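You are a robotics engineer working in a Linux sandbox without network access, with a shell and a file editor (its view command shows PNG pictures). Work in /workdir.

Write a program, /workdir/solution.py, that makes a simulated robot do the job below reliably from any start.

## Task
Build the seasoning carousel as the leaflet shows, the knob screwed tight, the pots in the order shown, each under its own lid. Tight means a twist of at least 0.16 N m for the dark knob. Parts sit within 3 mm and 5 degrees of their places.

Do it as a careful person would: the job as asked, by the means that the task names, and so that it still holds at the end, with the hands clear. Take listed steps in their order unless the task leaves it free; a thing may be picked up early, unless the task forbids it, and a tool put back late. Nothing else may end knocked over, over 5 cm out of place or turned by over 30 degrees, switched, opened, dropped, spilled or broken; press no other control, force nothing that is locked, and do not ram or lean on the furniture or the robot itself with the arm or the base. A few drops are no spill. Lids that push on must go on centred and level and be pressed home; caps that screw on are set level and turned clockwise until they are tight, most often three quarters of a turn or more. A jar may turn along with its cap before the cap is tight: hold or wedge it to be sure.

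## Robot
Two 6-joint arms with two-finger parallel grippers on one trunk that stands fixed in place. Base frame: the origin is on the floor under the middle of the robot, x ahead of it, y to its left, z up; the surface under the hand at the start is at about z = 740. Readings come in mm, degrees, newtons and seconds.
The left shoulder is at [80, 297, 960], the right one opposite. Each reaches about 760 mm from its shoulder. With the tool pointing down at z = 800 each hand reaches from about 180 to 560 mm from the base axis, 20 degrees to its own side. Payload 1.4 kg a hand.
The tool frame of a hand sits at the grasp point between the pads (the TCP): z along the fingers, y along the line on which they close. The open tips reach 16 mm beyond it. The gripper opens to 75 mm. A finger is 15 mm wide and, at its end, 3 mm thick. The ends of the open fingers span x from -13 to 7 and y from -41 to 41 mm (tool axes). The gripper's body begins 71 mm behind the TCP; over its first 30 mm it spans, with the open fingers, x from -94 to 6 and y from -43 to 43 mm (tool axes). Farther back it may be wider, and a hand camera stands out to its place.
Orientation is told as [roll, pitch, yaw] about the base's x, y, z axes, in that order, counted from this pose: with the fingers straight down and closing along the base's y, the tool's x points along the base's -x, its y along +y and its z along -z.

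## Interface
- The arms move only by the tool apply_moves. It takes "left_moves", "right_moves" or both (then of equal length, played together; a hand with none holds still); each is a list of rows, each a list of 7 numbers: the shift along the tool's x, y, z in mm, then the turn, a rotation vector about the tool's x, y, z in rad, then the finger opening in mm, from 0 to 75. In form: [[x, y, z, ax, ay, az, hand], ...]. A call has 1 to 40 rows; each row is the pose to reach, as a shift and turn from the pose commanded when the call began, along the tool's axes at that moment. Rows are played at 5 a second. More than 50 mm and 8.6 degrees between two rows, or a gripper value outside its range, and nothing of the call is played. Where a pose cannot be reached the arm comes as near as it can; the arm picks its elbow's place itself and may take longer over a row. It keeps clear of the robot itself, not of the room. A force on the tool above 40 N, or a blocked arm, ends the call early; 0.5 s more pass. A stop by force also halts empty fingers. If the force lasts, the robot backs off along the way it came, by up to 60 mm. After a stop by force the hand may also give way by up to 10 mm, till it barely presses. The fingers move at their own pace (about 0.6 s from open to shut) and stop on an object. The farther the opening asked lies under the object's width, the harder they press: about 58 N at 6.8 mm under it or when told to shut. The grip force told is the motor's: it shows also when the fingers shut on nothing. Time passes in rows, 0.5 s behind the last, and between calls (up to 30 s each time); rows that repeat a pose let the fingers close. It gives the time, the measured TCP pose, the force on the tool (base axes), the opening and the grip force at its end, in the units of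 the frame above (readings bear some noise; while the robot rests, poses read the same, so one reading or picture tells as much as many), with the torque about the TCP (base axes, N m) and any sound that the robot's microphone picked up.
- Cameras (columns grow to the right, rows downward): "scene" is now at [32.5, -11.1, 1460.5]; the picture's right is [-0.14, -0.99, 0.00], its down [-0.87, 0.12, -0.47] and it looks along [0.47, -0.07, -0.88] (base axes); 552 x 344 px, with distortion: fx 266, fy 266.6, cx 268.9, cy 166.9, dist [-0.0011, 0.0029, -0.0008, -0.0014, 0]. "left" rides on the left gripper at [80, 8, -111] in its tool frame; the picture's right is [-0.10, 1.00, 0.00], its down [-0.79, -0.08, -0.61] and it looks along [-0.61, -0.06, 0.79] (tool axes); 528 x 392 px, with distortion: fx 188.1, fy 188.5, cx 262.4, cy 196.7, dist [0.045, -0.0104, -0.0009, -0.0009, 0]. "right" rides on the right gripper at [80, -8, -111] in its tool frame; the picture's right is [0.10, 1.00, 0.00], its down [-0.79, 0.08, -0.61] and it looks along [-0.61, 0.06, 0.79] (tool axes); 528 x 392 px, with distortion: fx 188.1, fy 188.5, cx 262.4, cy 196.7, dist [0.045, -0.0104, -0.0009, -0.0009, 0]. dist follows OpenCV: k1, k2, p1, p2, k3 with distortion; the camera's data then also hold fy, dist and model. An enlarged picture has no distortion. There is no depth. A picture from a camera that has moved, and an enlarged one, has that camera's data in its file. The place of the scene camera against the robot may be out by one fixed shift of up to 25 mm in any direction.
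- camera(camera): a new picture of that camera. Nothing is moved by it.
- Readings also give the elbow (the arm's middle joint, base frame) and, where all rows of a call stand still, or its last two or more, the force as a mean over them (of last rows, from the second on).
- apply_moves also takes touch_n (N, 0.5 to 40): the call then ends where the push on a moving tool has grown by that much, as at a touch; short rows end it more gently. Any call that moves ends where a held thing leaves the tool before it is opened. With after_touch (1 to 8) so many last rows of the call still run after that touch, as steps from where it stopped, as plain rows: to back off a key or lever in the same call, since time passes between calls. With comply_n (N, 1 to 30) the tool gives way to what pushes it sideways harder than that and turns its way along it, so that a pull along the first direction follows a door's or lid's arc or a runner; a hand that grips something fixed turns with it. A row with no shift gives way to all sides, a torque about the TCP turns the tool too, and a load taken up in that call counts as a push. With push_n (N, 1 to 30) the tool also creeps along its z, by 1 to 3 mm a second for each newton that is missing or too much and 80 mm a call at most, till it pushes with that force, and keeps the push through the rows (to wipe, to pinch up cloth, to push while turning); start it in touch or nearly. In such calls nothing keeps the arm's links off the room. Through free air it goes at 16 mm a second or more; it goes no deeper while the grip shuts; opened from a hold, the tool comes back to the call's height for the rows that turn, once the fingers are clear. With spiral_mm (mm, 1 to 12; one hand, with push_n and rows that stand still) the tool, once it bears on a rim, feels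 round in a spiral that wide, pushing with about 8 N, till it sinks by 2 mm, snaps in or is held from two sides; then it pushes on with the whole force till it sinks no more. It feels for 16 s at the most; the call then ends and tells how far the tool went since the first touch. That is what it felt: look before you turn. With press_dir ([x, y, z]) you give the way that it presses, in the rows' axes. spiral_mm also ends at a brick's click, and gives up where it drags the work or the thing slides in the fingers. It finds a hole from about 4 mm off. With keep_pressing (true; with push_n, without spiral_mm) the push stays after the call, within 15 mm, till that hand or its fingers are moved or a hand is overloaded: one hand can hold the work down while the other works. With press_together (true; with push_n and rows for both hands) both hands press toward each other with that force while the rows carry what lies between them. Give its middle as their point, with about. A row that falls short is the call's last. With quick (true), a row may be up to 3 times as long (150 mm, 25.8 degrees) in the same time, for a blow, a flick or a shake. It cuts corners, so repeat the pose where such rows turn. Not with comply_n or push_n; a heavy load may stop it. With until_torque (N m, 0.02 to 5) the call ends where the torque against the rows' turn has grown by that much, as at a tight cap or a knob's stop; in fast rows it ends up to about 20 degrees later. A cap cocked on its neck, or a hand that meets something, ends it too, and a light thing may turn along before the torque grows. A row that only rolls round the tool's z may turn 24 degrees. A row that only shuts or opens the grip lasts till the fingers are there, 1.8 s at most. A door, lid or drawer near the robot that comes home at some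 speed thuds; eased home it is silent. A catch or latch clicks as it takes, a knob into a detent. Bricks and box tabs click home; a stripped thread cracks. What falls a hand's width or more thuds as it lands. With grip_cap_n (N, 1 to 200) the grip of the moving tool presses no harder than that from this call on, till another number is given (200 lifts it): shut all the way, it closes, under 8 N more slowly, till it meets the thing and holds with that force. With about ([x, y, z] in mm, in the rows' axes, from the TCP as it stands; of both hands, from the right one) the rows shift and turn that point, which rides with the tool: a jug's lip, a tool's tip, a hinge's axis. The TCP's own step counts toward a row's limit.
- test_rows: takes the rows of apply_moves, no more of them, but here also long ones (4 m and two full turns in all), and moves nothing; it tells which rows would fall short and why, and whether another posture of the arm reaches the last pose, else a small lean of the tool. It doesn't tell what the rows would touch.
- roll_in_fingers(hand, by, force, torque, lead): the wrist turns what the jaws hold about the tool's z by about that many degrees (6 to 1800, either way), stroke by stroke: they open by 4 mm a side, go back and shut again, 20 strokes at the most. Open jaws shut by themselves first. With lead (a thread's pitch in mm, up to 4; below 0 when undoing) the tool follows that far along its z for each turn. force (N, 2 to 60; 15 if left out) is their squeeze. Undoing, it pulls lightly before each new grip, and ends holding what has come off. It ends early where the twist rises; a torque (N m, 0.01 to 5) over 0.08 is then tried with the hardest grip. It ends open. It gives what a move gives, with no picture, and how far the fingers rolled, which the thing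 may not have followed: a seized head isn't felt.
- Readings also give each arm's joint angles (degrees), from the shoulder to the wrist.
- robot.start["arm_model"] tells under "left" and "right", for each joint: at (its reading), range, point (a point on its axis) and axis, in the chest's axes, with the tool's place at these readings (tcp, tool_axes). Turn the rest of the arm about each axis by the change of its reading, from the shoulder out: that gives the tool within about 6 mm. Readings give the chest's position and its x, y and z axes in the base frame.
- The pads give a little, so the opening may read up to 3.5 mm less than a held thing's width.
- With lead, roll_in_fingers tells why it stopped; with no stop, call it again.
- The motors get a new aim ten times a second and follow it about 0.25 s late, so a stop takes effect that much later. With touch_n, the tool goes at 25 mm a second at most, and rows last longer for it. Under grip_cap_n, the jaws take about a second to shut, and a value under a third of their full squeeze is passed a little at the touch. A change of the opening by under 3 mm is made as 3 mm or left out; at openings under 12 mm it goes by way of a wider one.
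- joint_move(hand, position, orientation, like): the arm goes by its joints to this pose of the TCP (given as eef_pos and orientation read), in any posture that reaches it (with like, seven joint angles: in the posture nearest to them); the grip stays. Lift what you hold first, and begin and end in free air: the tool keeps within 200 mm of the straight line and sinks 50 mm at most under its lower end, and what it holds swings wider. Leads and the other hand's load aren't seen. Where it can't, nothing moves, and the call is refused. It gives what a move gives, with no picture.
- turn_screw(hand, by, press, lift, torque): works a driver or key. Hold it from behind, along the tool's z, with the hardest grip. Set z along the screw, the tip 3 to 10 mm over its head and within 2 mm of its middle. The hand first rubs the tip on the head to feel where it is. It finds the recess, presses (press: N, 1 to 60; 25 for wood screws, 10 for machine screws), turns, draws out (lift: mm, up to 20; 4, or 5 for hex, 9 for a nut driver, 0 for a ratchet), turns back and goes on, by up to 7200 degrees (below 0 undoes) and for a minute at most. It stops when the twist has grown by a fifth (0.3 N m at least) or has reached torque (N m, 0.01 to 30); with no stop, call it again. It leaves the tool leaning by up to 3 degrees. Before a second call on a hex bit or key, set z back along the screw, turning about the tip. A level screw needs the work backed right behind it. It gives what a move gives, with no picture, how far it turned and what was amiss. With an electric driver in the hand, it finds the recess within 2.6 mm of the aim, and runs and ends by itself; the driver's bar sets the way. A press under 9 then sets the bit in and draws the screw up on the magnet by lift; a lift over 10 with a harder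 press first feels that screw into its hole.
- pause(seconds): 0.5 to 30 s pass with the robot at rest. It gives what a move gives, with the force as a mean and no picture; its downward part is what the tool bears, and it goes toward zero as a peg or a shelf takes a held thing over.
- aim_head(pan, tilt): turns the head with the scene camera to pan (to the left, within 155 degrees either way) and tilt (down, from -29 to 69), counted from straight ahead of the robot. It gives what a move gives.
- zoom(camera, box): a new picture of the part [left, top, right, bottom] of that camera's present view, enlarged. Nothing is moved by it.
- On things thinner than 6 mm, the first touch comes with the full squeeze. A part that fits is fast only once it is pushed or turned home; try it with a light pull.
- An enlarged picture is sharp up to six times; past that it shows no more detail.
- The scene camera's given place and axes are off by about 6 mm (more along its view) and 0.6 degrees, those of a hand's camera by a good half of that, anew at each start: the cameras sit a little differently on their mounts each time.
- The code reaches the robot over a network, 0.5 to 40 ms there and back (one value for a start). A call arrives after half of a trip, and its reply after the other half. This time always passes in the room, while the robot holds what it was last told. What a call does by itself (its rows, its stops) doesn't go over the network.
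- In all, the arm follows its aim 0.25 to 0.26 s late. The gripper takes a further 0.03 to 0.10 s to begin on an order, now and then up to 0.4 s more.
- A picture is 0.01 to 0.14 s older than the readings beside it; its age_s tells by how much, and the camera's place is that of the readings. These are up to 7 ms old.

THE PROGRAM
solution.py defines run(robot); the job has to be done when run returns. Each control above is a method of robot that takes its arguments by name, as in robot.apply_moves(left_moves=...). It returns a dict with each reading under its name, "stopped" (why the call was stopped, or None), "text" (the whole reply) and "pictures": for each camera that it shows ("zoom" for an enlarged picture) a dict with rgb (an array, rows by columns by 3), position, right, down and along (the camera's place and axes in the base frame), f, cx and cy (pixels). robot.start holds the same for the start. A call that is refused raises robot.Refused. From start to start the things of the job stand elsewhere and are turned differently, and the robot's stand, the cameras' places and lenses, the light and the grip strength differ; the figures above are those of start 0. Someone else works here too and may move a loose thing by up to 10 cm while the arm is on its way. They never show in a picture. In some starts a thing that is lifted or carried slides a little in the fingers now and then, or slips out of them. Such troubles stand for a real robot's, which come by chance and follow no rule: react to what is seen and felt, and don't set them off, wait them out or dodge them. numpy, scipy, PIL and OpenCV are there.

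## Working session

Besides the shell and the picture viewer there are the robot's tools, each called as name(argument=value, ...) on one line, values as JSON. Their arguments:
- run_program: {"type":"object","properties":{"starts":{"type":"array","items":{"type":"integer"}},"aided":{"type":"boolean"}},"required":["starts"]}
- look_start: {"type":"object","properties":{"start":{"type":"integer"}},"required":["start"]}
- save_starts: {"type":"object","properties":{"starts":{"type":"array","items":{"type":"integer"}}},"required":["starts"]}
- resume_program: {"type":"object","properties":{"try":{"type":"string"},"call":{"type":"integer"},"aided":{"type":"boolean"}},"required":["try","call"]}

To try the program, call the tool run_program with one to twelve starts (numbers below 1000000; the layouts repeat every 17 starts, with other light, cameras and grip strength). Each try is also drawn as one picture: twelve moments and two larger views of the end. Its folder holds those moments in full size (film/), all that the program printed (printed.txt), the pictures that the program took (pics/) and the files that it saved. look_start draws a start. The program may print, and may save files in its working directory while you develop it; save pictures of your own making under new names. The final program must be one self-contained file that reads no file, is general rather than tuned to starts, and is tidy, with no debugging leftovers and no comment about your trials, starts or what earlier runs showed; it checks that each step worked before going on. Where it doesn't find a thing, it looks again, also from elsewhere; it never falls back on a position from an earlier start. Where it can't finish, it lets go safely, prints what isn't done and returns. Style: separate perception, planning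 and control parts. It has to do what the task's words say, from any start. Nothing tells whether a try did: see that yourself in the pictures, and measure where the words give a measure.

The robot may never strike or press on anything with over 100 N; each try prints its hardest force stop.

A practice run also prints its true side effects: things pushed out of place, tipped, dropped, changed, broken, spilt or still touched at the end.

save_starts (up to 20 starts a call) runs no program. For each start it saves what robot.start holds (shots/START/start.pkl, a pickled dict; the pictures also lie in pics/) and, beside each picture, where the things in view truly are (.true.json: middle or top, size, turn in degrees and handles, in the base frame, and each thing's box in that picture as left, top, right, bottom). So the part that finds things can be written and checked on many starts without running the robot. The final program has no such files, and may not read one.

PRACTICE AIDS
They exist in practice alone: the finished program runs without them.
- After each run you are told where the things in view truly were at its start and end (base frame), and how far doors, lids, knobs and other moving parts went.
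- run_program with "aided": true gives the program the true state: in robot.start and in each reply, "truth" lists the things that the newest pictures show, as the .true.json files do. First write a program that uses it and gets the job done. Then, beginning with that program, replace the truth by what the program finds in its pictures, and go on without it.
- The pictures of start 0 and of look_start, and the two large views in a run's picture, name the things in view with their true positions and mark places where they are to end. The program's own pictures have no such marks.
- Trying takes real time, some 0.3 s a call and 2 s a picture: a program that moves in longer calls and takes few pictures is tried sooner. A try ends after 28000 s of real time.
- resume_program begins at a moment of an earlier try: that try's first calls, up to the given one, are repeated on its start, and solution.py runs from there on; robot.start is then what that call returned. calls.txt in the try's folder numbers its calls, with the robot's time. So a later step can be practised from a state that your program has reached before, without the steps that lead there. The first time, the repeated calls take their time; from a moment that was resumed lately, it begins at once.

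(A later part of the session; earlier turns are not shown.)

View /workdir/pics/a.png

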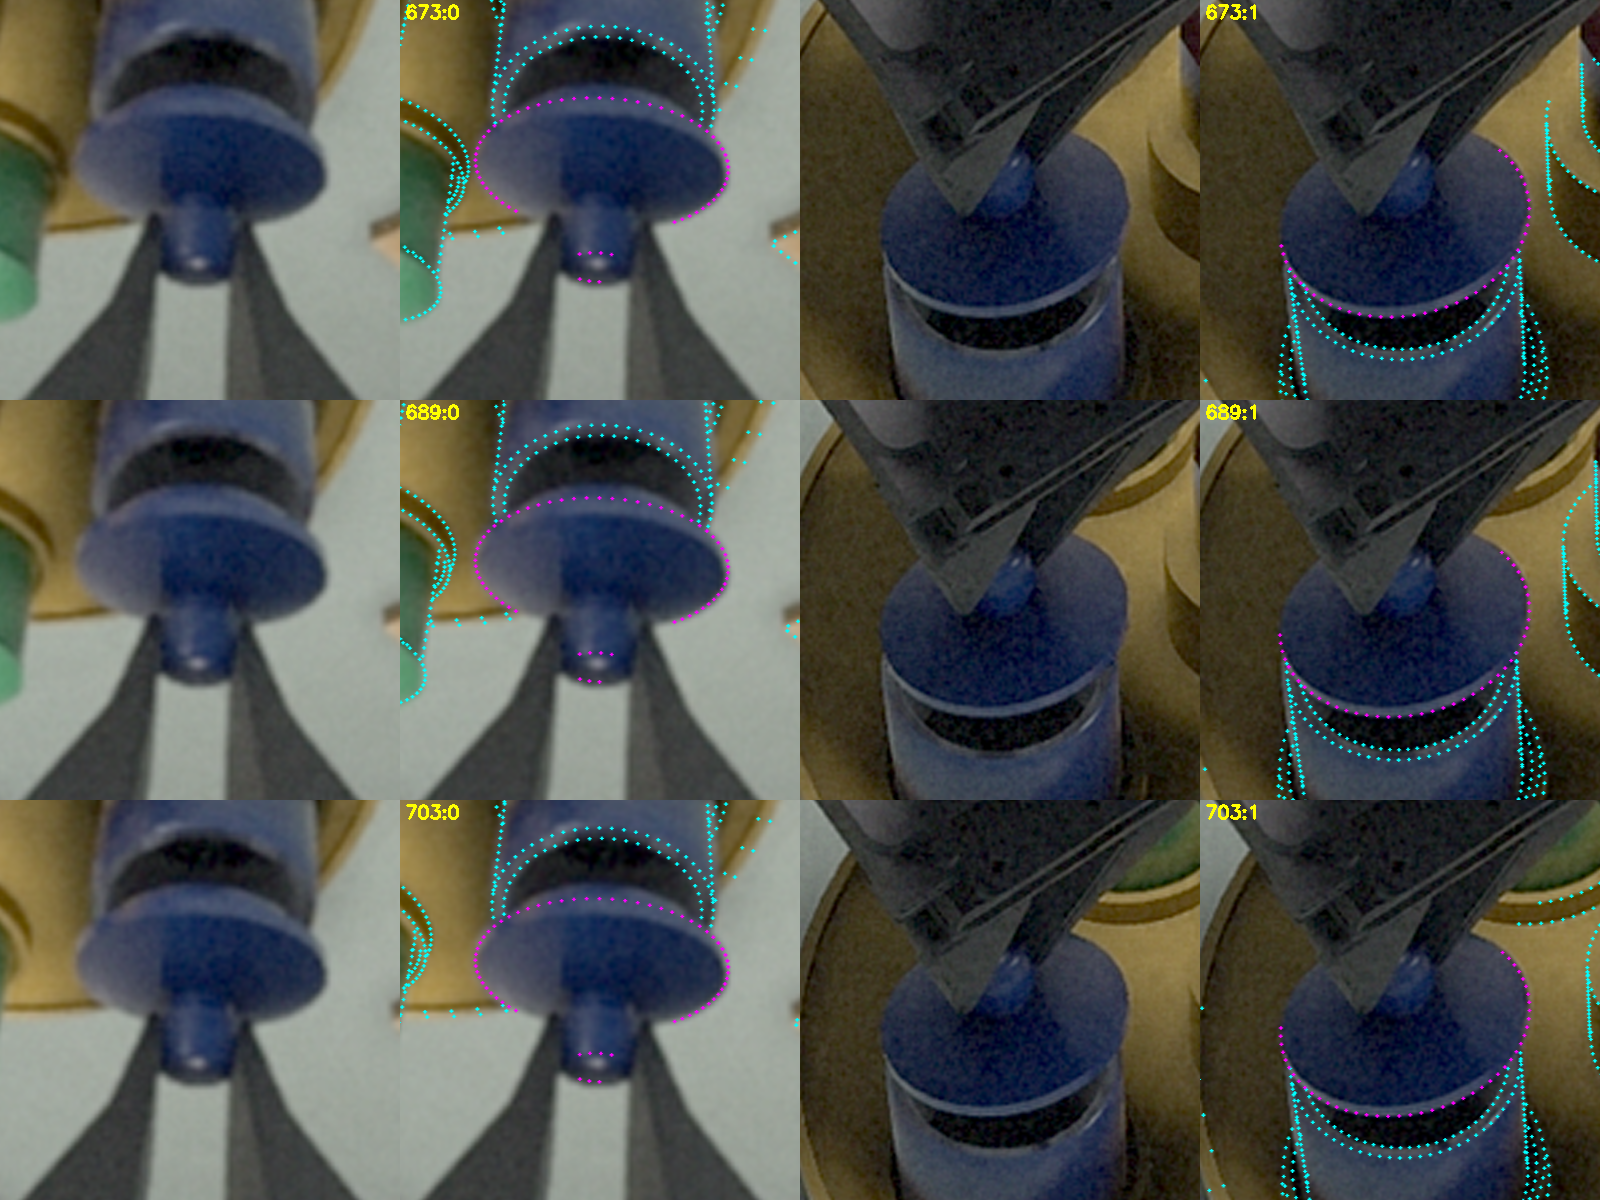

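```bash
cd /workdir; ls; wc -l src/*.py; cat build.py
```

```text
build.py
dev
pics
plot.py
reach.py
runs
sheet.py
shots
solution.py
src
src_bak_1600
src_bak_1700
src_bak_1830
src_v1
start0
   380 src/a_geometry.py
   246 src/b_fit.py
   325 src/c_find.py
   216 src/d_model.py
   307 src/e_plan.py
   285 src/f_control.py
   517 src/g_job.py
  2276 total
"""build.py [final] [stop=EXPR] [from=runs/X/c_NNNN.bin] [extra=file]"""
import sys,glob,base64
src=''.join(open(f).read() for f in sorted(glob.glob('/workdir/src/*.py')))
a=dict((x.split('=',1)+[1])[:2] for x in sys.argv[1:])
if 'final' in a: src=''.join(l for l in src.splitlines(True) if not l.rstrip().endswith('# dbg'))
else:
    src+=open('/workdir/dev/hooks.py').read()
    if 'stop' in a: src+='DEV.stop=lambda job: %s\n'%a['stop']
    if 'from' in a: src+='DEV.saved=%r\n'%base64.b64encode(open(a['from'],'rb').read())
    if 'extra' in a: src+=open(a['extra']).read()
compile(src,'solution.py','exec');open('/workdir/solution.py','w').write(src);print(len(src.splitlines()),'lines')
```

```bash
cd /workdir; cat src/a_geometry.py src/b_fit.py
```

```text
"""Builds the seasoning carousel: bush, cage, balls, platter, knob, pots and lids.

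The file has five parts: geometry, perception, planning, control and the job.
Lengths are in mm, angles in rad unless a name says otherwise; poses are 4x4 matrices.
"""
import collections
import contextlib
import functools
import itertools

import cv2
import numpy as np

# =====================================================================================
# Geometry: rigid motions and the shapes of the parts and of the hand
# =====================================================================================

DEG = np.pi / 180
UP = np.array([0.0, 0.0, 1.0])
TOOL_DOWN = np.diag([-1.0, 1.0, -1.0])
HANDS = ("left", "right")
TABLE = 740.0


def rotation(vector):
    return cv2.Rodrigues(np.asarray(vector, float).reshape(3))[0]


def rotation_vector(matrix):
    skew = 0.5 * np.array([matrix[2, 1] - matrix[1, 2], matrix[0, 2] - matrix[2, 0],
                           matrix[1, 0] - matrix[0, 1]])
    sine, cosine = np.linalg.norm(skew), 0.5 * (np.trace(matrix) - 1)
    if cosine < -0.9:
        return cv2.Rodrigues(np.ascontiguousarray(matrix))[0].ravel()
    return skew * (np.arctan2(sine, cosine) / sine if sine > 1e-9 else 1.0)


def pose(position=(0, 0, 0), axes=None):
    result = np.eye(4)
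    result[:3, 3] = position
    if axes is not None:
        u, _, vt = np.linalg.svd(axes)
        result[:3, :3] = u @ vt
    return result


def upright(position, yaw=0.0):
    return pose(position, rotation(UP * yaw))


def inverse(a):
    result = np.eye(4)
    result[:3, :3] = a[:3, :3].T
    result[:3, 3] = -a[:3, :3].T @ a[:3, 3]
    return result


def apply(a, points):
    return np.asarray(points, float) @ a[:3, :3].T + a[:3, 3]


def shifted(a, shift):
    """The pose moved by a shift along the room's axes."""
    result = a.copy()
    result[:3, 3] += shift
    return result


def turned(a, vector, pivot):
    """The pose turned about a point by a rotation vector along the room's axes."""
    turn = rotation(vector)
    return pose(pivot + turn @ (a[:3, 3] - pivot), turn @ a[:3, :3])


def nudged(a, twist):
    """The pose changed by a small shift and turn along its own axes."""
    return a @ pose(twist[:3], rotation(twist[3:]))


def twist_between(a, b):
    step = inverse(a) @ b
    return np.r_[step[:3, 3], rotation_vector(step[:3, :3])]


def blend(a, b, share):
    return nudged(a, twist_between(a, b) * share)


def unit(vectors):
    return vectors / (np.linalg.norm(vectors, axis=-1, keepdims=True) + 1e-12)


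def wrap(angle, period=2 * np.pi):
    return (angle + period / 2) % period - period / 2


def yaw_of(a):
    return np.arctan2(a[1, 0], a[0, 0])


def tilt_of(a):
    return np.arccos(np.clip(a[2, 2], -1, 1))


def read_pose(reply, hand):
    roll, pitch, yaw = np.radians(reply[f"{hand}_orientation"])
    return pose(reply[f"{hand}_eef_pos"],
                rotation([0, 0, yaw]) @ rotation([0, pitch, 0]) @ rotation([roll, 0, 0]) @ TOOL_DOWN)


def orientation_of(tool):
    m = tool[:3, :3] @ TOOL_DOWN
    return np.degrees([np.arctan2(m[2, 1], m[2, 2]), -np.arcsin(m[2, 0]), np.arctan2(m[1, 0], m[0, 0])]).tolist()


def camera_pose(picture):
    return pose(picture["position"], np.c_[picture["right"], picture["down"], picture["along"]])


def ring(radius, count, first=0.0):
    angles = first + np.arange(count) * 2 * np.pi / count
    return radius * np.c_[np.cos(angles), np.sin(angles)]


def leaning(azimuth, lean):
    """Tool axes with level jaws and the fingers tipped from straight down toward an azimuth."""
    return rotation(UP * azimuth) @ rotation([0, -lean, 0]) @ TOOL_DOWN


class Shape:
    """A part, with its origin in the middle of its foot.

    tubes (x, y, inner radius, outer radius, bottom, top), a sphere or a slab (half length,
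    half width, height) make up its volume. circles (x, y, radius, z), walls (x, y, radius,
    bottom, top) and lines (two ends) are the edges that show. It looks the same again after
    a turn by its period.
    """

    def __init__(self, tubes=(), circles=(), walls=(), lines=(), sphere=0.0, slab=None, period=None):
        def centred(rows, width):
            return np.array([(0,) * (width - len(row)) + tuple(row) for row in rows],
                            float).reshape(-1, width)
        self.tubes, self.circles, self.walls = centred(tubes, 6), centred(circles, 4), centred(walls, 5)
        self.lines = np.array(lines, float).reshape(-1, 2, 3)
        self.sphere, self.slab, self.period = sphere, slab, period
        self.radius = max([sphere, *self.tubes[:, 3], *np.linalg.norm(self.lines[..., :2], axis=2).ravel()])
        self.height = max([2 * sphere, *self.tubes[:, 5], *self.lines[..., 2].ravel()])

    def hides(self, points, eye, slack=0.5):
        """Which points (in the part's frame) the part hides from an eye."""
        x, y, inner, outer, bottom, top = self.tubes.T[:, :, None]
        ray = eye - points
        rise = np.where(np.abs(ray[:, 2]) < 1e-6, 1e-6, ray[:, 2])
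        a, b = (bottom + slack - points[:, 2]) / rise, (top - slack - points[:, 2]) / rise
        enter, leave = np.clip(np.minimum(a, b), 0, 1), np.clip(np.maximum(a, b), 0, 1)
        px, py, dx, dy = points[:, 0] - x, points[:, 1] - y, ray[:, 0], ray[:, 1]
        nearest = np.clip(-(px * dx + py * dy) / (dx * dx + dy * dy + 1e-9), enter, leave)
        least, first, last = (np.hypot(px + dx * t, py + dy * t) for t in (nearest, enter, leave))
        hit = (leave > enter) & (least < outer - slack) & (np.maximum(first, last) > inner + slack * (inner > 0))
        return hit.any(axis=0)

    def outline(self, eye, step):
        """Points and directions of the edges that show from an eye, about a step apart."""
        points, directions = [], []
        if self.sphere:
            middle = UP * self.sphere
            distance = max(np.linalg.norm(eye - middle), 1.5 * self.sphere)
            toward = unit(eye - middle)
            side = unit(np.cross(toward, [0.3, 1.0, 0.1]))
            plane = np.array([side, np.cross(toward, side)])
            around = ring(1, int(np.clip(2 * np.pi * self.sphere / step, 14, 48)))
            sine = self.sphere / distance
            return (middle + self.sphere * (toward * sine + np.sqrt(1 - sine ** 2) * around @ plane),
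                    around[:, ::-1] * [-1, 1] @ plane)
        for x, y, radius, z in self.circles:
            around = ring(1, int(np.clip(2 * np.pi * radius / step, 8, 72)))
            points.append(np.c_[around * radius + (x, y), np.full(len(around), z)])
            directions.append(np.c_[-around[:, 1], around[:, 0], np.zeros(len(around))])
        for x, y, radius, bottom, top in self.walls:
            distance = np.hypot(eye[0] - x, eye[1] - y)
            if distance < 1.1 * radius:
                continue
            heights = np.linspace(bottom, top, int(np.clip((top - bottom) / step, 2, 20)) + 2)[1:-1]
            for side in (-1, 1):
                angle = np.arctan2(eye[1] - y, eye[0] - x) + side * np.arccos(radius / distance)
                foot = (x + radius * np.cos(angle), y + radius * np.sin(angle), 0)
                points.append(foot + heights[:, None] * UP)
                directions.append(np.tile(UP * side, (len(heights), 1)))
        for start, end in self.lines:
            count = int(np.clip(np.linalg.norm(end - start) / step, 1, 30))
            points.append(start + (np.arange(count)[:, None] + 0.5) / count * (end - start))
            directions.append(np.tile(unit(end - start), (count, 1)))
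        points, directions = np.vstack(points), np.vstack(directions)
        shows = ~self.hides(points, eye)
        return points[shows], directions[shows]

    def distance(self, points):
        """How far points (in the part's frame) are outside the part; below zero inside it."""
        if self.sphere:
            return np.linalg.norm(points - UP * self.sphere, axis=-1) - self.sphere
        if self.slab:
            beyond = np.abs(points) - self.slab
            return np.linalg.norm(np.maximum(beyond, 0), axis=-1) + np.minimum(beyond.max(axis=-1), 0)
        result = np.inf
        for x, y, inner, outer, bottom, top in self.tubes:
            radius = np.hypot(points[..., 0] - x, points[..., 1] - y)
            across = np.maximum(radius - outer, inner - radius) if inner > 15 else radius - outer
            along = np.maximum(points[..., 2] - top, bottom - points[..., 2])
            outside = np.hypot(np.maximum(across, 0), np.maximum(along, 0))
            result = np.minimum(result, outside + np.minimum(np.maximum(across, along), 0))
        return result

    def top(self, points, reach):
        """The part's greatest height within reach of each of some points on its foot plane."""
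        result = np.full(len(points), -np.inf)
        if self.sphere:
            result[np.hypot(points[:, 0], points[:, 1]) < self.sphere + reach] = self.height
        if self.slab:
            result[(np.abs(points[:, :2]) < np.add(self.slab[:2], reach)).all(axis=1)] = self.slab[2]
        for x, y, inner, outer, _, top in self.tubes:
            radius = np.hypot(points[:, 0] - x, points[:, 1] - y)
            result = np.where((radius < outer + reach) & (radius >= inner - reach), np.maximum(result, top), result)
        return result


HOLES = ring(58.0, 8)
POCKETS = ring(66.0, 4, np.pi / 4)
DIMPLES = np.array([(x, y) for x in (-23, 23) for y in (-63, -21, 21, 63)], float)
TRAY_CORNERS = np.array([(45, 85, 8), (-45, 85, 8), (-45, -85, 8), (45, -85, 8)], float)
SHAPES = {
    "tray": Shape(slab=tuple(TRAY_CORNERS[0]), lines=list(zip(TRAY_CORNERS, np.roll(TRAY_CORNERS, 1, axis=0))),
                  circles=[(x, y, 8.3, 8) for x, y in DIMPLES], period=np.pi),
    "base": Shape(tubes=[(0, 85, 0, 12), (79, 85, 0, 17), (0, 6, 0, 69), (0, 4, 0, 85)],
                  circles=[(85, 0), (84.3, 17), (79, 16.7), (50, 12), (66, 12)],
                  walls=[(85, 0, 16), (6, 14, 68)]),
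    "bush": Shape(tubes=[(0, 16, 0, 5), (6.3, 10, 0, 52)],
                  circles=[(16, 0), (16, 5), (8.8, 53), (6.1, 53)], walls=[(10, 5, 51)]),
    "cage": Shape(tubes=[(0, 46, 0, 7), (0, 75, 0, 6), (70, 75, 0, 7), (10.35, 16, 0, 23)],
                  circles=[(75, 0), (75, 7), (16, 23), (10.2, 23)] + [(x, y, 10.4, 5.6) for x, y in HOLES],
                  walls=[(16, 7, 23)], period=np.pi / 4),
    "ball": Shape(tubes=[(0, 8.5, 3, 17)], sphere=10.0),
    "platter": Shape(tubes=[(0, 105, 0, 6), (102, 105, 0, 9), (10.4, 21, 0, 32)]
                     + [(x, y, 24.4, 27, 0, 12.3) for x, y in POCKETS],
                     circles=[(104.3, 0.3), (105, 9), (102, 9), (21, 32), (10.2, 32), (20.8, 6)]
                     + [(x, y, r, z) for x, y in POCKETS for r, z in ((24.65, 10.8), (26.35, 12.4), (27.1, 6))],
                     walls=[(21, 6, 32)], period=np.pi / 2),
    "knob": Shape(tubes=[(0, 14.5, 0, 30), (0, 10, 0, 34)],
                  circles=[(14.5, 0), (14.5, 30), (9, 34)], walls=[(14.5, 0, 30)]),
    "pot": Shape(tubes=[(0, 22.4, 0, 4), (20.1, 22.4, 0, 42)],
                 circles=[(22.4, 0), (22.4, 42), (20.1, 42)], walls=[(22.4, 0, 42)]),
    "carousel": Shape(tubes=[(0, 105, 0, 41), (0, 90, 0, 101)]),
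    "lid": Shape(tubes=[(0, 18.5, 0, 8), (0, 24, 7, 9), (0, 15, 7, 13), (0, 7.4, 0, 27.5)],
                 circles=[(17, 0.3), (24, 8.3), (6.5, 27.7)], walls=[(18.5, 2, 7), (7.4, 16, 26)]),
}

PAD_MIDDLE = np.array([0.0, 0.0, 9.0])
CAMERA_SIDE = {"left": 8.0, "right": -8.0}
# One finger, as (x, distance from its pad, z) along the tool's axes: its corners, and the edges that its camera sees.
FINGER = np.array([(7, 0, 16), (7, 3, 16), (-7, 0, 16), (-7, 3, 16), (7, 8, -11), (-29, 0, -11), (-29, 7, -11),
                   (-50, 0, -32), (-50, 15, -32), (7, 25, -50), (7, 0, -62), (7, 27, -62), (-50, 0, -62),
                   (-50, 27, -62)], float)
FINGER_EDGES = np.array([[(6.8, 2.8, 15.7), (6.8, 7.6, -11.4)], [(6.8, 7.6, -11.4), (6.8, 17.4, -35)],
                         [(6.8, 0.9, 15.7), (6.8, 1.6, 15.7)], [(6.8, 1.6, 15.7), (6.8, 2.4, 15.7)],
                         [(6.8, 0, 15.7), (-5.5, -0.1, 14.8)], [(-12, 0.1, 8.8), (-38, 1.3, -22.3)]])
FINGER_HEEL = np.array([(x, y, z) for x, z in ((-50, -32), (-94, -53), (-94, -62), (-50, -62))
                        for y in (0, 27)], float)


def box_corners(xs, ys, zs):
    return np.array(list(itertools.product(xs, ys, zs)), float)


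def hand_pieces(hand, opening):
    """Convex pieces of the hand, each as its corners along the tool's axes; the camera comes last."""
    pieces = [piece * [1, side, 1] + [0, side * opening / 2, 0]
              for side in (-1, 1) for piece in (FINGER, FINGER_HEEL)]
    pieces.append(box_corners((-94, 6), (-46, 46), (-60, -85)))
    pieces.append(np.array([(x - 44, y, z) for x, y in ring(33, 8) for z in (-85, -170)]))
    side = CAMERA_SIDE[hand]
    pieces.append(box_corners((-15, 78), (side - 8, side + 8), (-114, -124)))
    pieces.append(np.array([(x, side + y, z) for x, z in ((87, -102), (103, -119), (89, -133), (73, -117))
                            for y in (-17, 17)], float))
    return pieces


def spins(axis, angles):
    """Rotation matrices about one axis, for an array of angles."""
    cross = np.cross(np.eye(3), axis)
    angles = np.asarray(angles)[..., None, None]
    return np.eye(3) + np.sin(angles) * cross + (1 - np.cos(angles)) * (cross @ cross)


def angle_about(axis, start, end):
    """The angle about an axis that takes one direction to another."""
    return np.arctan2(np.cross(start, end) @ axis, (start * end).sum(axis=-1) - (start @ axis) * (end @ axis))


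class Kinematics:
    """An arm with a yaw joint, three parallel pitch joints, a wrist yaw and a roll.

    Joint angles and poses may come in arrays of any shape.
    """

    LEAST_BEND = 12 * DEG

    def __init__(self, model, chest):
        self.used = [k for k, axis in enumerate(model["axis"]) if np.any(axis)]
        self.rest = np.radians(model["at"])[self.used]
        self.limits = np.radians(model["range"])[self.used]
        self.points = apply(chest, np.array(model["point"])[self.used])
        self.axes = unit(np.array(model["axis"])[self.used]) @ chest[:3, :3].T
        self.tool = chest @ pose(model["tcp"], np.transpose(model["tool_axes"]))
        self.wrist = self.points[5] + self.axes[5] * ((self.points[4] - self.points[5]) @ self.axes[5])
        self.upper_arm, self.forearm = np.diff(self.points[1:4], axis=0)
        self.straight = self.rest[2] - angle_about(self.axes[1], self.upper_arm, self.forearm)

    def links(self, joints):
        """How each link has moved from its place at rest."""
        result, motion = [], np.eye(4)
        for k, (point, axis) in enumerate(zip(self.points, self.axes)):
            step = np.zeros(joints.shape[:-1] + (4, 4))
            step[..., :3, :3] = spins(axis, joints[..., k] - self.rest[k])
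            step[..., :3, 3] = point - step[..., :3, :3] @ point
            step[..., 3, 3] = 1
< truncated lines 325-348 >
...tion = tool @ inverse(self.tool)
        wrist = motion[..., :3, :3] @ self.wrist + motion[..., :3, 3] - hub
        yaw = angle_about(axes[0], np.cross(axes[1], UP), wrist)
        back = spins(axes[0], -yaw)
        turn, wrist = back @ motion[..., :3, :3], moved(back, wrist) + hub
        side = np.sign(np.cross(axes[1], axes[5]) @ axes[4])
        pitch = angle_about(axes[1], axes[4], side * np.cross(axes[1], turn @ axes[5]))
        turn = spins(axes[1], -pitch) @ turn
        swing = angle_about(axes[4], axes[5], turn @ axes[5])
        roll = angle_about(axes[5], axes[4], spins(axes[4], -swing) @ turn @ axes[4])
        span = wrist - spins(axes[1], pitch) @ (self.wrist - self.points[3]) - self.points[1]
        a, b = np.linalg.norm(self.upper_arm), np.linalg.norm(self.forearm)
        bend = np.arccos(np.clip(((span * span).sum(axis=-1) - a * a - b * b) / (2 * a * b), -1, 1))
        elbow = self.straight + bend - self.rest[2]
        shoulder = angle_about(axes[1], self.upper_arm + spins(axes[1], elbow) @ self.forearm, span)
        return self.rest + np.stack([yaw, shoulder, elbow, wrap(pitch - shoulder - elbow), swing, roll], axis=-1)

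    def read(self, reply, hand):
        """The joint angles that best agree with both their own readings and that of the tool's pose."""
        joints, told = np.radians(reply[f"{hand}_joint angles"])[self.used], read_pose(reply, hand)
        tool = self.forward(joints)
        misfit = np.r_[told[:3, 3] - tool[:3, 3], rotation_vector(told[:3, :3] @ tool[:3, :3].T), np.zeros(6)]
        noise = np.r_[[0.28] * 3, [0.05 * DEG] * 9]
        effect = np.vstack([self.jacobian(joints), np.eye(6)])
        return joints + np.linalg.lstsq(effect / noise[:, None], misfit / noise, rcond=None)[0]

    def bend(self, joints):
        return joints[..., 2] - self.straight

    def slack(self, joints):
        """How far the nearest joint is from its end; the elbow gains little reach as it comes straight."""
        room = np.minimum(joints - self.limits[:, 0], self.limits[:, 1] - joints).min(axis=-1)
        return np.minimum(room, 0.65 * (self.bend(joints) - self.LEAST_BEND))


# =====================================================================================
# Perception: pictures, edge fitting, finding the parts and reading the leaflet
# =====================================================================================

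class Body:
    """Something with a pose, given against a parent or the room, and how loosely that is known."""

    def __init__(self, local, parent=None, name="", kind=None, colour=None):
        self.local, self.parent, self.name, self.kind, self.colour = local, parent, name, kind, colour
        self.shape = SHAPES.get(kind)

    @property
    def pose(self):
        return self.local if self.parent is None else self.parent.pose @ self.local

    @property
    def position(self):
        return self.pose[:3, 3]

    def lineage(self):
        return [self] + (self.parent.lineage() if self.parent else [])

    def attach(self, parent):
        self.local = self.pose if parent is None else inverse(parent.pose) @ self.pose
        self.parent = parent

    def summit(self, points, reach):
        """The body's greatest height within reach of the plumb lines through some points."""
        place, shape = self.pose, self.shape
        if shape.sphere:
            place = pose(apply(place, UP * shape.sphere) - UP * shape.sphere)
        if tilt_of(place) < 15 * DEG:
            return place[2, 3] + shape.top(apply(inverse(upright(place[:3, 3], yaw_of(place))), points), reach)
        middle, size = apply(place, UP * shape.height / 2), np.hypot(shape.radius, shape.height / 2)
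        return np.where(np.linalg.norm(points[:, :2] - middle[:2], axis=1) < size + reach, middle[2] + size, -np.inf)


class View:
    """A picture, the body of the camera that took it, and the pixels that the robot covers."""

    def __init__(self, picture, camera):
        self.camera = camera
        self.image = picture["rgb"].astype(np.float32)
        self.height, self.width = self.image.shape[:2]
        self.focal = np.array([picture["f"], picture.get("fy", picture["f"])], float)
        self.centre = np.array([picture["cx"], picture["cy"]], float)
        self.distortion = picture.get("dist")
        self.covered = np.zeros((self.height, self.width), np.uint8)
        if "blank" in picture:
            self.covered = cv2.dilate(picture["blank"].astype(np.uint8), np.ones((9, 9), np.uint8))
        self._edges = None

    def project(self, points):
        """Pixels of points given along the camera's axes."""
        xy = points[..., :2] / np.maximum(points[..., 2:], 5.0)
        if self.distortion is not None:
            k1, k2, p1, p2 = self.distortion[:4]
            x, y = np.clip(xy[..., 0], -4, 4), np.clip(xy[..., 1], -4, 4)
            r2 = np.minimum(x * x + y * y, 4.0)
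            gain = 1 + k1 * r2 + k2 * r2 * r2
            xy = np.stack([x * gain + 2 * p1 * x * y + p2 * (r2 + 2 * x * x),
                           y * gain + p1 * (r2 + 2 * y * y) + 2 * p2 * x * y], axis=-1)
        return xy * self.focal + self.centre

    def pixels(self, points):
        """Pixels of points given in the room."""
        return self.project(apply(inverse(self.camera.pose), points))

    def mm_per_pixel(self, point):
        return max(apply(inverse(self.camera.pose), point)[2], 20.0) / self.focal[0]

    def shows(self, pixels, margin=4):
        inside = ((pixels >= margin) & (pixels < (self.width - 1 - margin, self.height - 1 - margin))).all(axis=-1)
        column, row = np.moveaxis(np.where(inside[..., None], pixels + 0.5, 0).astype(int), -1, 0)
        return inside & (self.covered[row, column] == 0)

    def cover(self, corners, margin):
        """Marks the pixels of a convex piece of the robot, grown by a margin in mm."""
        local = apply(inverse(self.camera.pose), corners)
        if local[:, 2].max() < 10:
            return
        hull = cv2.convexHull(np.clip(self.project(local), -4000, 4000).astype(np.int32))
        grow = margin * self.focal[0] / max(np.median(local[:, 2]), 60.0)
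        cv2.fillConvexPoly(self.covered, hull, 1)
        cv2.polylines(self.covered, [hull], True, 1, int(2 * grow) + 3)

    def sample(self, image, pixels):
        flat = pixels.reshape(-1, pixels.shape[-2], 2).astype(np.float32)
        values = [cv2.remap(image, flat[k:k + 30000], None, cv2.INTER_LINEAR, borderMode=cv2.BORDER_REPLICATE)
                  for k in range(0, len(flat), 30000)]
        return np.concatenate(values).reshape(pixels.shape[:-1] + image.shape[2:])

    def match_edges(self, pixels, normals, reach):
        """Offset along each normal to the likeliest edge within reach, and that edge's contrast."""
        across = np.arange(-reach - 2, reach + 3)[None, :, None] * normals[:, None, :]
        tangents = normals[:, ::-1] * [-1, 1]
        profile = np.mean([self.sample(self.image, (pixels + k * tangents)[:, None, :] + across)
                           for k in (-2, -1, 0, 1, 2)], axis=0)
        slope = np.linalg.norm(profile[:, 2:] - profile[:, :-2], axis=2)
        contrast = slope[:, 1:-1] / (profile[:, 2:-2].mean(axis=2) + 15)
        peak = (slope[:, 1:-1] >= slope[:, :-2]) & (slope[:, 1:-1] > slope[:, 2:])
        offsets = np.arange(-reach, reach + 1)
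        best = (np.minimum(contrast, 0.5) * peak * np.exp(-(offsets / reach) ** 2)).argmax(axis=1)
        index = np.arange(len(pixels))
        before, at, after = (slope[index, best + k] for k in range(3))
        fine = np.clip(0.5 * (before - after) / (before - 2 * at + after - 1e-6), -0.5, 0.5)
        return offsets[best] + fine, contrast[index, best] * peak[index, best]

    def edge_field(self):
        """Per pixel: how edge-like it is, and its edge's normal as a doubled angle."""
        if self._edges is None:
            smooth = np.log(cv2.GaussianBlur(self.image, (0, 0), 1.1) + 12)
            gx, gy = cv2.Sobel(smooth, -1, 1, 0) / 8, cv2.Sobel(smooth, -1, 0, 1) / 8
            xx, yy, xy = (gx * gx).sum(axis=2), (gy * gy).sum(axis=2), (gx * gy).sum(axis=2)
            power = xx + yy
            gain = 1 / (power + 0.035 ** 2)
            field = np.dstack([(xx - yy) * gain, 2 * xy * gain]) * (self.covered == 0)[..., None]
            self._edges = cv2.GaussianBlur(field.astype(np.float32), (0, 0), 0.8)
        return self._edges


def visible_outline(view, body, others, spacing=5.0):
    """Points and directions (in the room) of a body's edges that the view should show."""
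    place, eye = body.pose, view.camera.position
    middle = apply(place, UP * body.shape.height / 2)
    scale = view.mm_per_pixel(middle)
    reach = 1.6 * max(body.shape.radius, body.shape.height) / scale
    pixel = view.pixels(middle)
    if (pixel < -reach).any() or (pixel > np.array([view.width, view.height]) + reach).any():
        return np.zeros((0, 3)), np.zeros((0, 3))
    points, directions = body.shape.outline(apply(inverse(place), eye), spacing * scale)
    points, directions = apply(place, points), directions @ place[:3, :3].T
    keep = view.shows(view.pixels(points)) & ((points - eye) @ view.camera.pose[:3, 2] > 20)
    sight = unit(middle - eye)
    for other in others:
        if other is body or not keep.any():
            continue
        offset = other.position - eye
        along = offset @ sight
        room = body.shape.radius + other.shape.radius + body.shape.height / 2 + other.shape.height
        if along < np.linalg.norm(middle - eye) + room and np.linalg.norm(offset - along * sight) < room:
            back = inverse(other.pose)
            keep &= ~other.shape.hides(apply(back, points), apply(back, eye))
    return points[keep], directions[keep]


class Fit:
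    """Adjusts the poses of loose bodies till the edges of shapes lie on those in the pictures.

    loose maps each adjustable body to the spread of its pose: six standard deviations
    along its own axes, or a covariance. A body carries its children along.
    """

    def __init__(self, views, bodies, loose, occluders=None, reaches=(6, 4, 3, 2, 2)):
        self.views, self.loose = views, list(loose)
        self.roots = [np.diag(s) if np.ndim(s) == 1 else np.linalg.cholesky(s + 1e-12 * np.eye(6))
                      for s in (np.asarray(loose[body], float) for body in self.loose)]
        self.start = [body.local.copy() for body in self.loose]
        self.state = np.zeros(6 * len(self.loose))
        self.covariance = np.eye(len(self.state))
        self.support, self.samples = {}, {}
        for reach in reaches:
            self._step(views, bodies, bodies if occluders is None else occluders, reach)

    def _rows(self, view, body, occluders, reach):
        points, directions = visible_outline(view, body, occluders)
        if len(points) < 4:
            return None
        pixels = view.pixels(points)
        normals = unit(view.pixels(points + 0.1 * directions) - pixels)[:, ::-1] * [1, -1]
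        offsets, contrast = view.match_edges(pixels, normals, reach)
        pull = np.stack([((view.pixels(points + 0.1 * axis) - pixels) * normals).sum(axis=1) / 0.1
                         for axis in np.eye(3)], axis=1)
        jacobian = np.zeros((len(points), len(self.state)))
        for k, mover in enumerate(self.loose):
            sign = (mover in body.lineage()) - (mover in view.camera.lineage())
            if sign:
                place = mover.pose
                twist = np.c_[pull @ place[:3, :3], np.cross(points - place[:3, 3], pull) @ place[:3, :3]]
                jacobian[:, 6 * k:6 * k + 6] = sign * twist @ self.roots[k]
        noise = np.hypot(0.9, 0.4 * np.linalg.norm(pull, axis=1))
        return jacobian, offsets, np.clip((contrast - 0.05) / 0.12, 0, 1), noise

    def _step(self, views, bodies, occluders, reach):
        found = [(body, rows) for view in views for body in bodies
                 for rows in [self._rows(view, body, occluders, reach)] if rows]
        self.support, self.samples = {}, {}
        if not found:
            return
        jacobian, offsets, trust, noise = (np.concatenate(column) for column in zip(*(rows for _, rows in found)))
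        change, weights = np.zeros(len(self.state)), trust / noise ** 2
        for _ in range(4):
            information = jacobian.T @ (jacobian * weights[:, None]) + np.eye(len(self.state))
            change = np.linalg.solve(information, jacobian.T @ (weights * offsets) - self.state)
            misfit = offsets - jacobian @ change
            weights = trust / noise ** 2 / (1 + (misfit / (0.25 * reach + 0.3 * noise)) ** 2) ** 2
        self.state += change
        self.covariance = np.linalg.inv(information)
        for k, body in enumerate(self.loose):
            body.local = nudged(self.start[k], self.roots[k] @ self.state[6 * k:6 * k + 6])
        agrees = (np.abs(misfit) < noise) * trust
        at = 0
        for body, rows in found:
            count = len(rows[1])
            self.samples[body] = self.samples.get(body, 0) + count
            self.support[body] = self.support.get(body, 0) + agrees[at:at + count].sum()
            at += count

    def agreement(self, *bodies):
        """The share of the bodies' edge points (all, if none is named) that lie on edges."""
        bodies = bodies or list(self.samples)
        total = sum(self.samples.get(body, 0) for body in bodies)
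        return sum(self.support.get(body, 0) for body in bodies) / max(total, 12)

    def votes(self, *bodies):
        """How many more of the bodies' edge points lie on edges than off them."""
        return sum(2 * self.support.get(body, 0) - self.samples.get(body, 0) for body in bodies)

    def spread(self, body):
        """The covariance of a loose body's pose along its own axes."""
        k = self.loose.index(body)
        return self.roots[k] @ self.covariance[6 * k:6 * k + 6, 6 * k:6 * k + 6] @ self.roots[k].T

    def surprise(self, body):
        """By how many standard deviations a loose body was moved."""
        k = self.loose.index(body)
        return np.linalg.norm(self.state[6 * k:6 * k + 6])

    def undo(self):
        for body, start in zip(self.loose, self.start):
            body.local = start


def edge_scores(view, points, directions, motions):
    """How well edge points fit the picture after each of some rigid motions (n x 4 x 4, in the room)."""
    seen = inverse(view.camera.pose) @ motions
    moved = np.einsum("nij,kj->nki", seen[:, :3, :3], points) + seen[:, None, :3, 3]
    pixels = view.project(moved)
    tangents = unit(view.project(moved + 0.1 * np.einsum("nij,kj->nki", seen[:, :3, :3], directions)) - pixels)
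    field = view.sample(view.edge_field(), pixels)
    tx, ty = tangents[..., 0], tangents[..., 1]
    along = field[..., 0] * (ty * ty - tx * tx) - field[..., 1] * 2 * tx * ty
    shows = view.shows(pixels, 1)
    return (np.maximum(along, -0.1) * shows).sum(axis=1) / np.maximum(shows.sum(axis=1), 0.6 * len(points))
```

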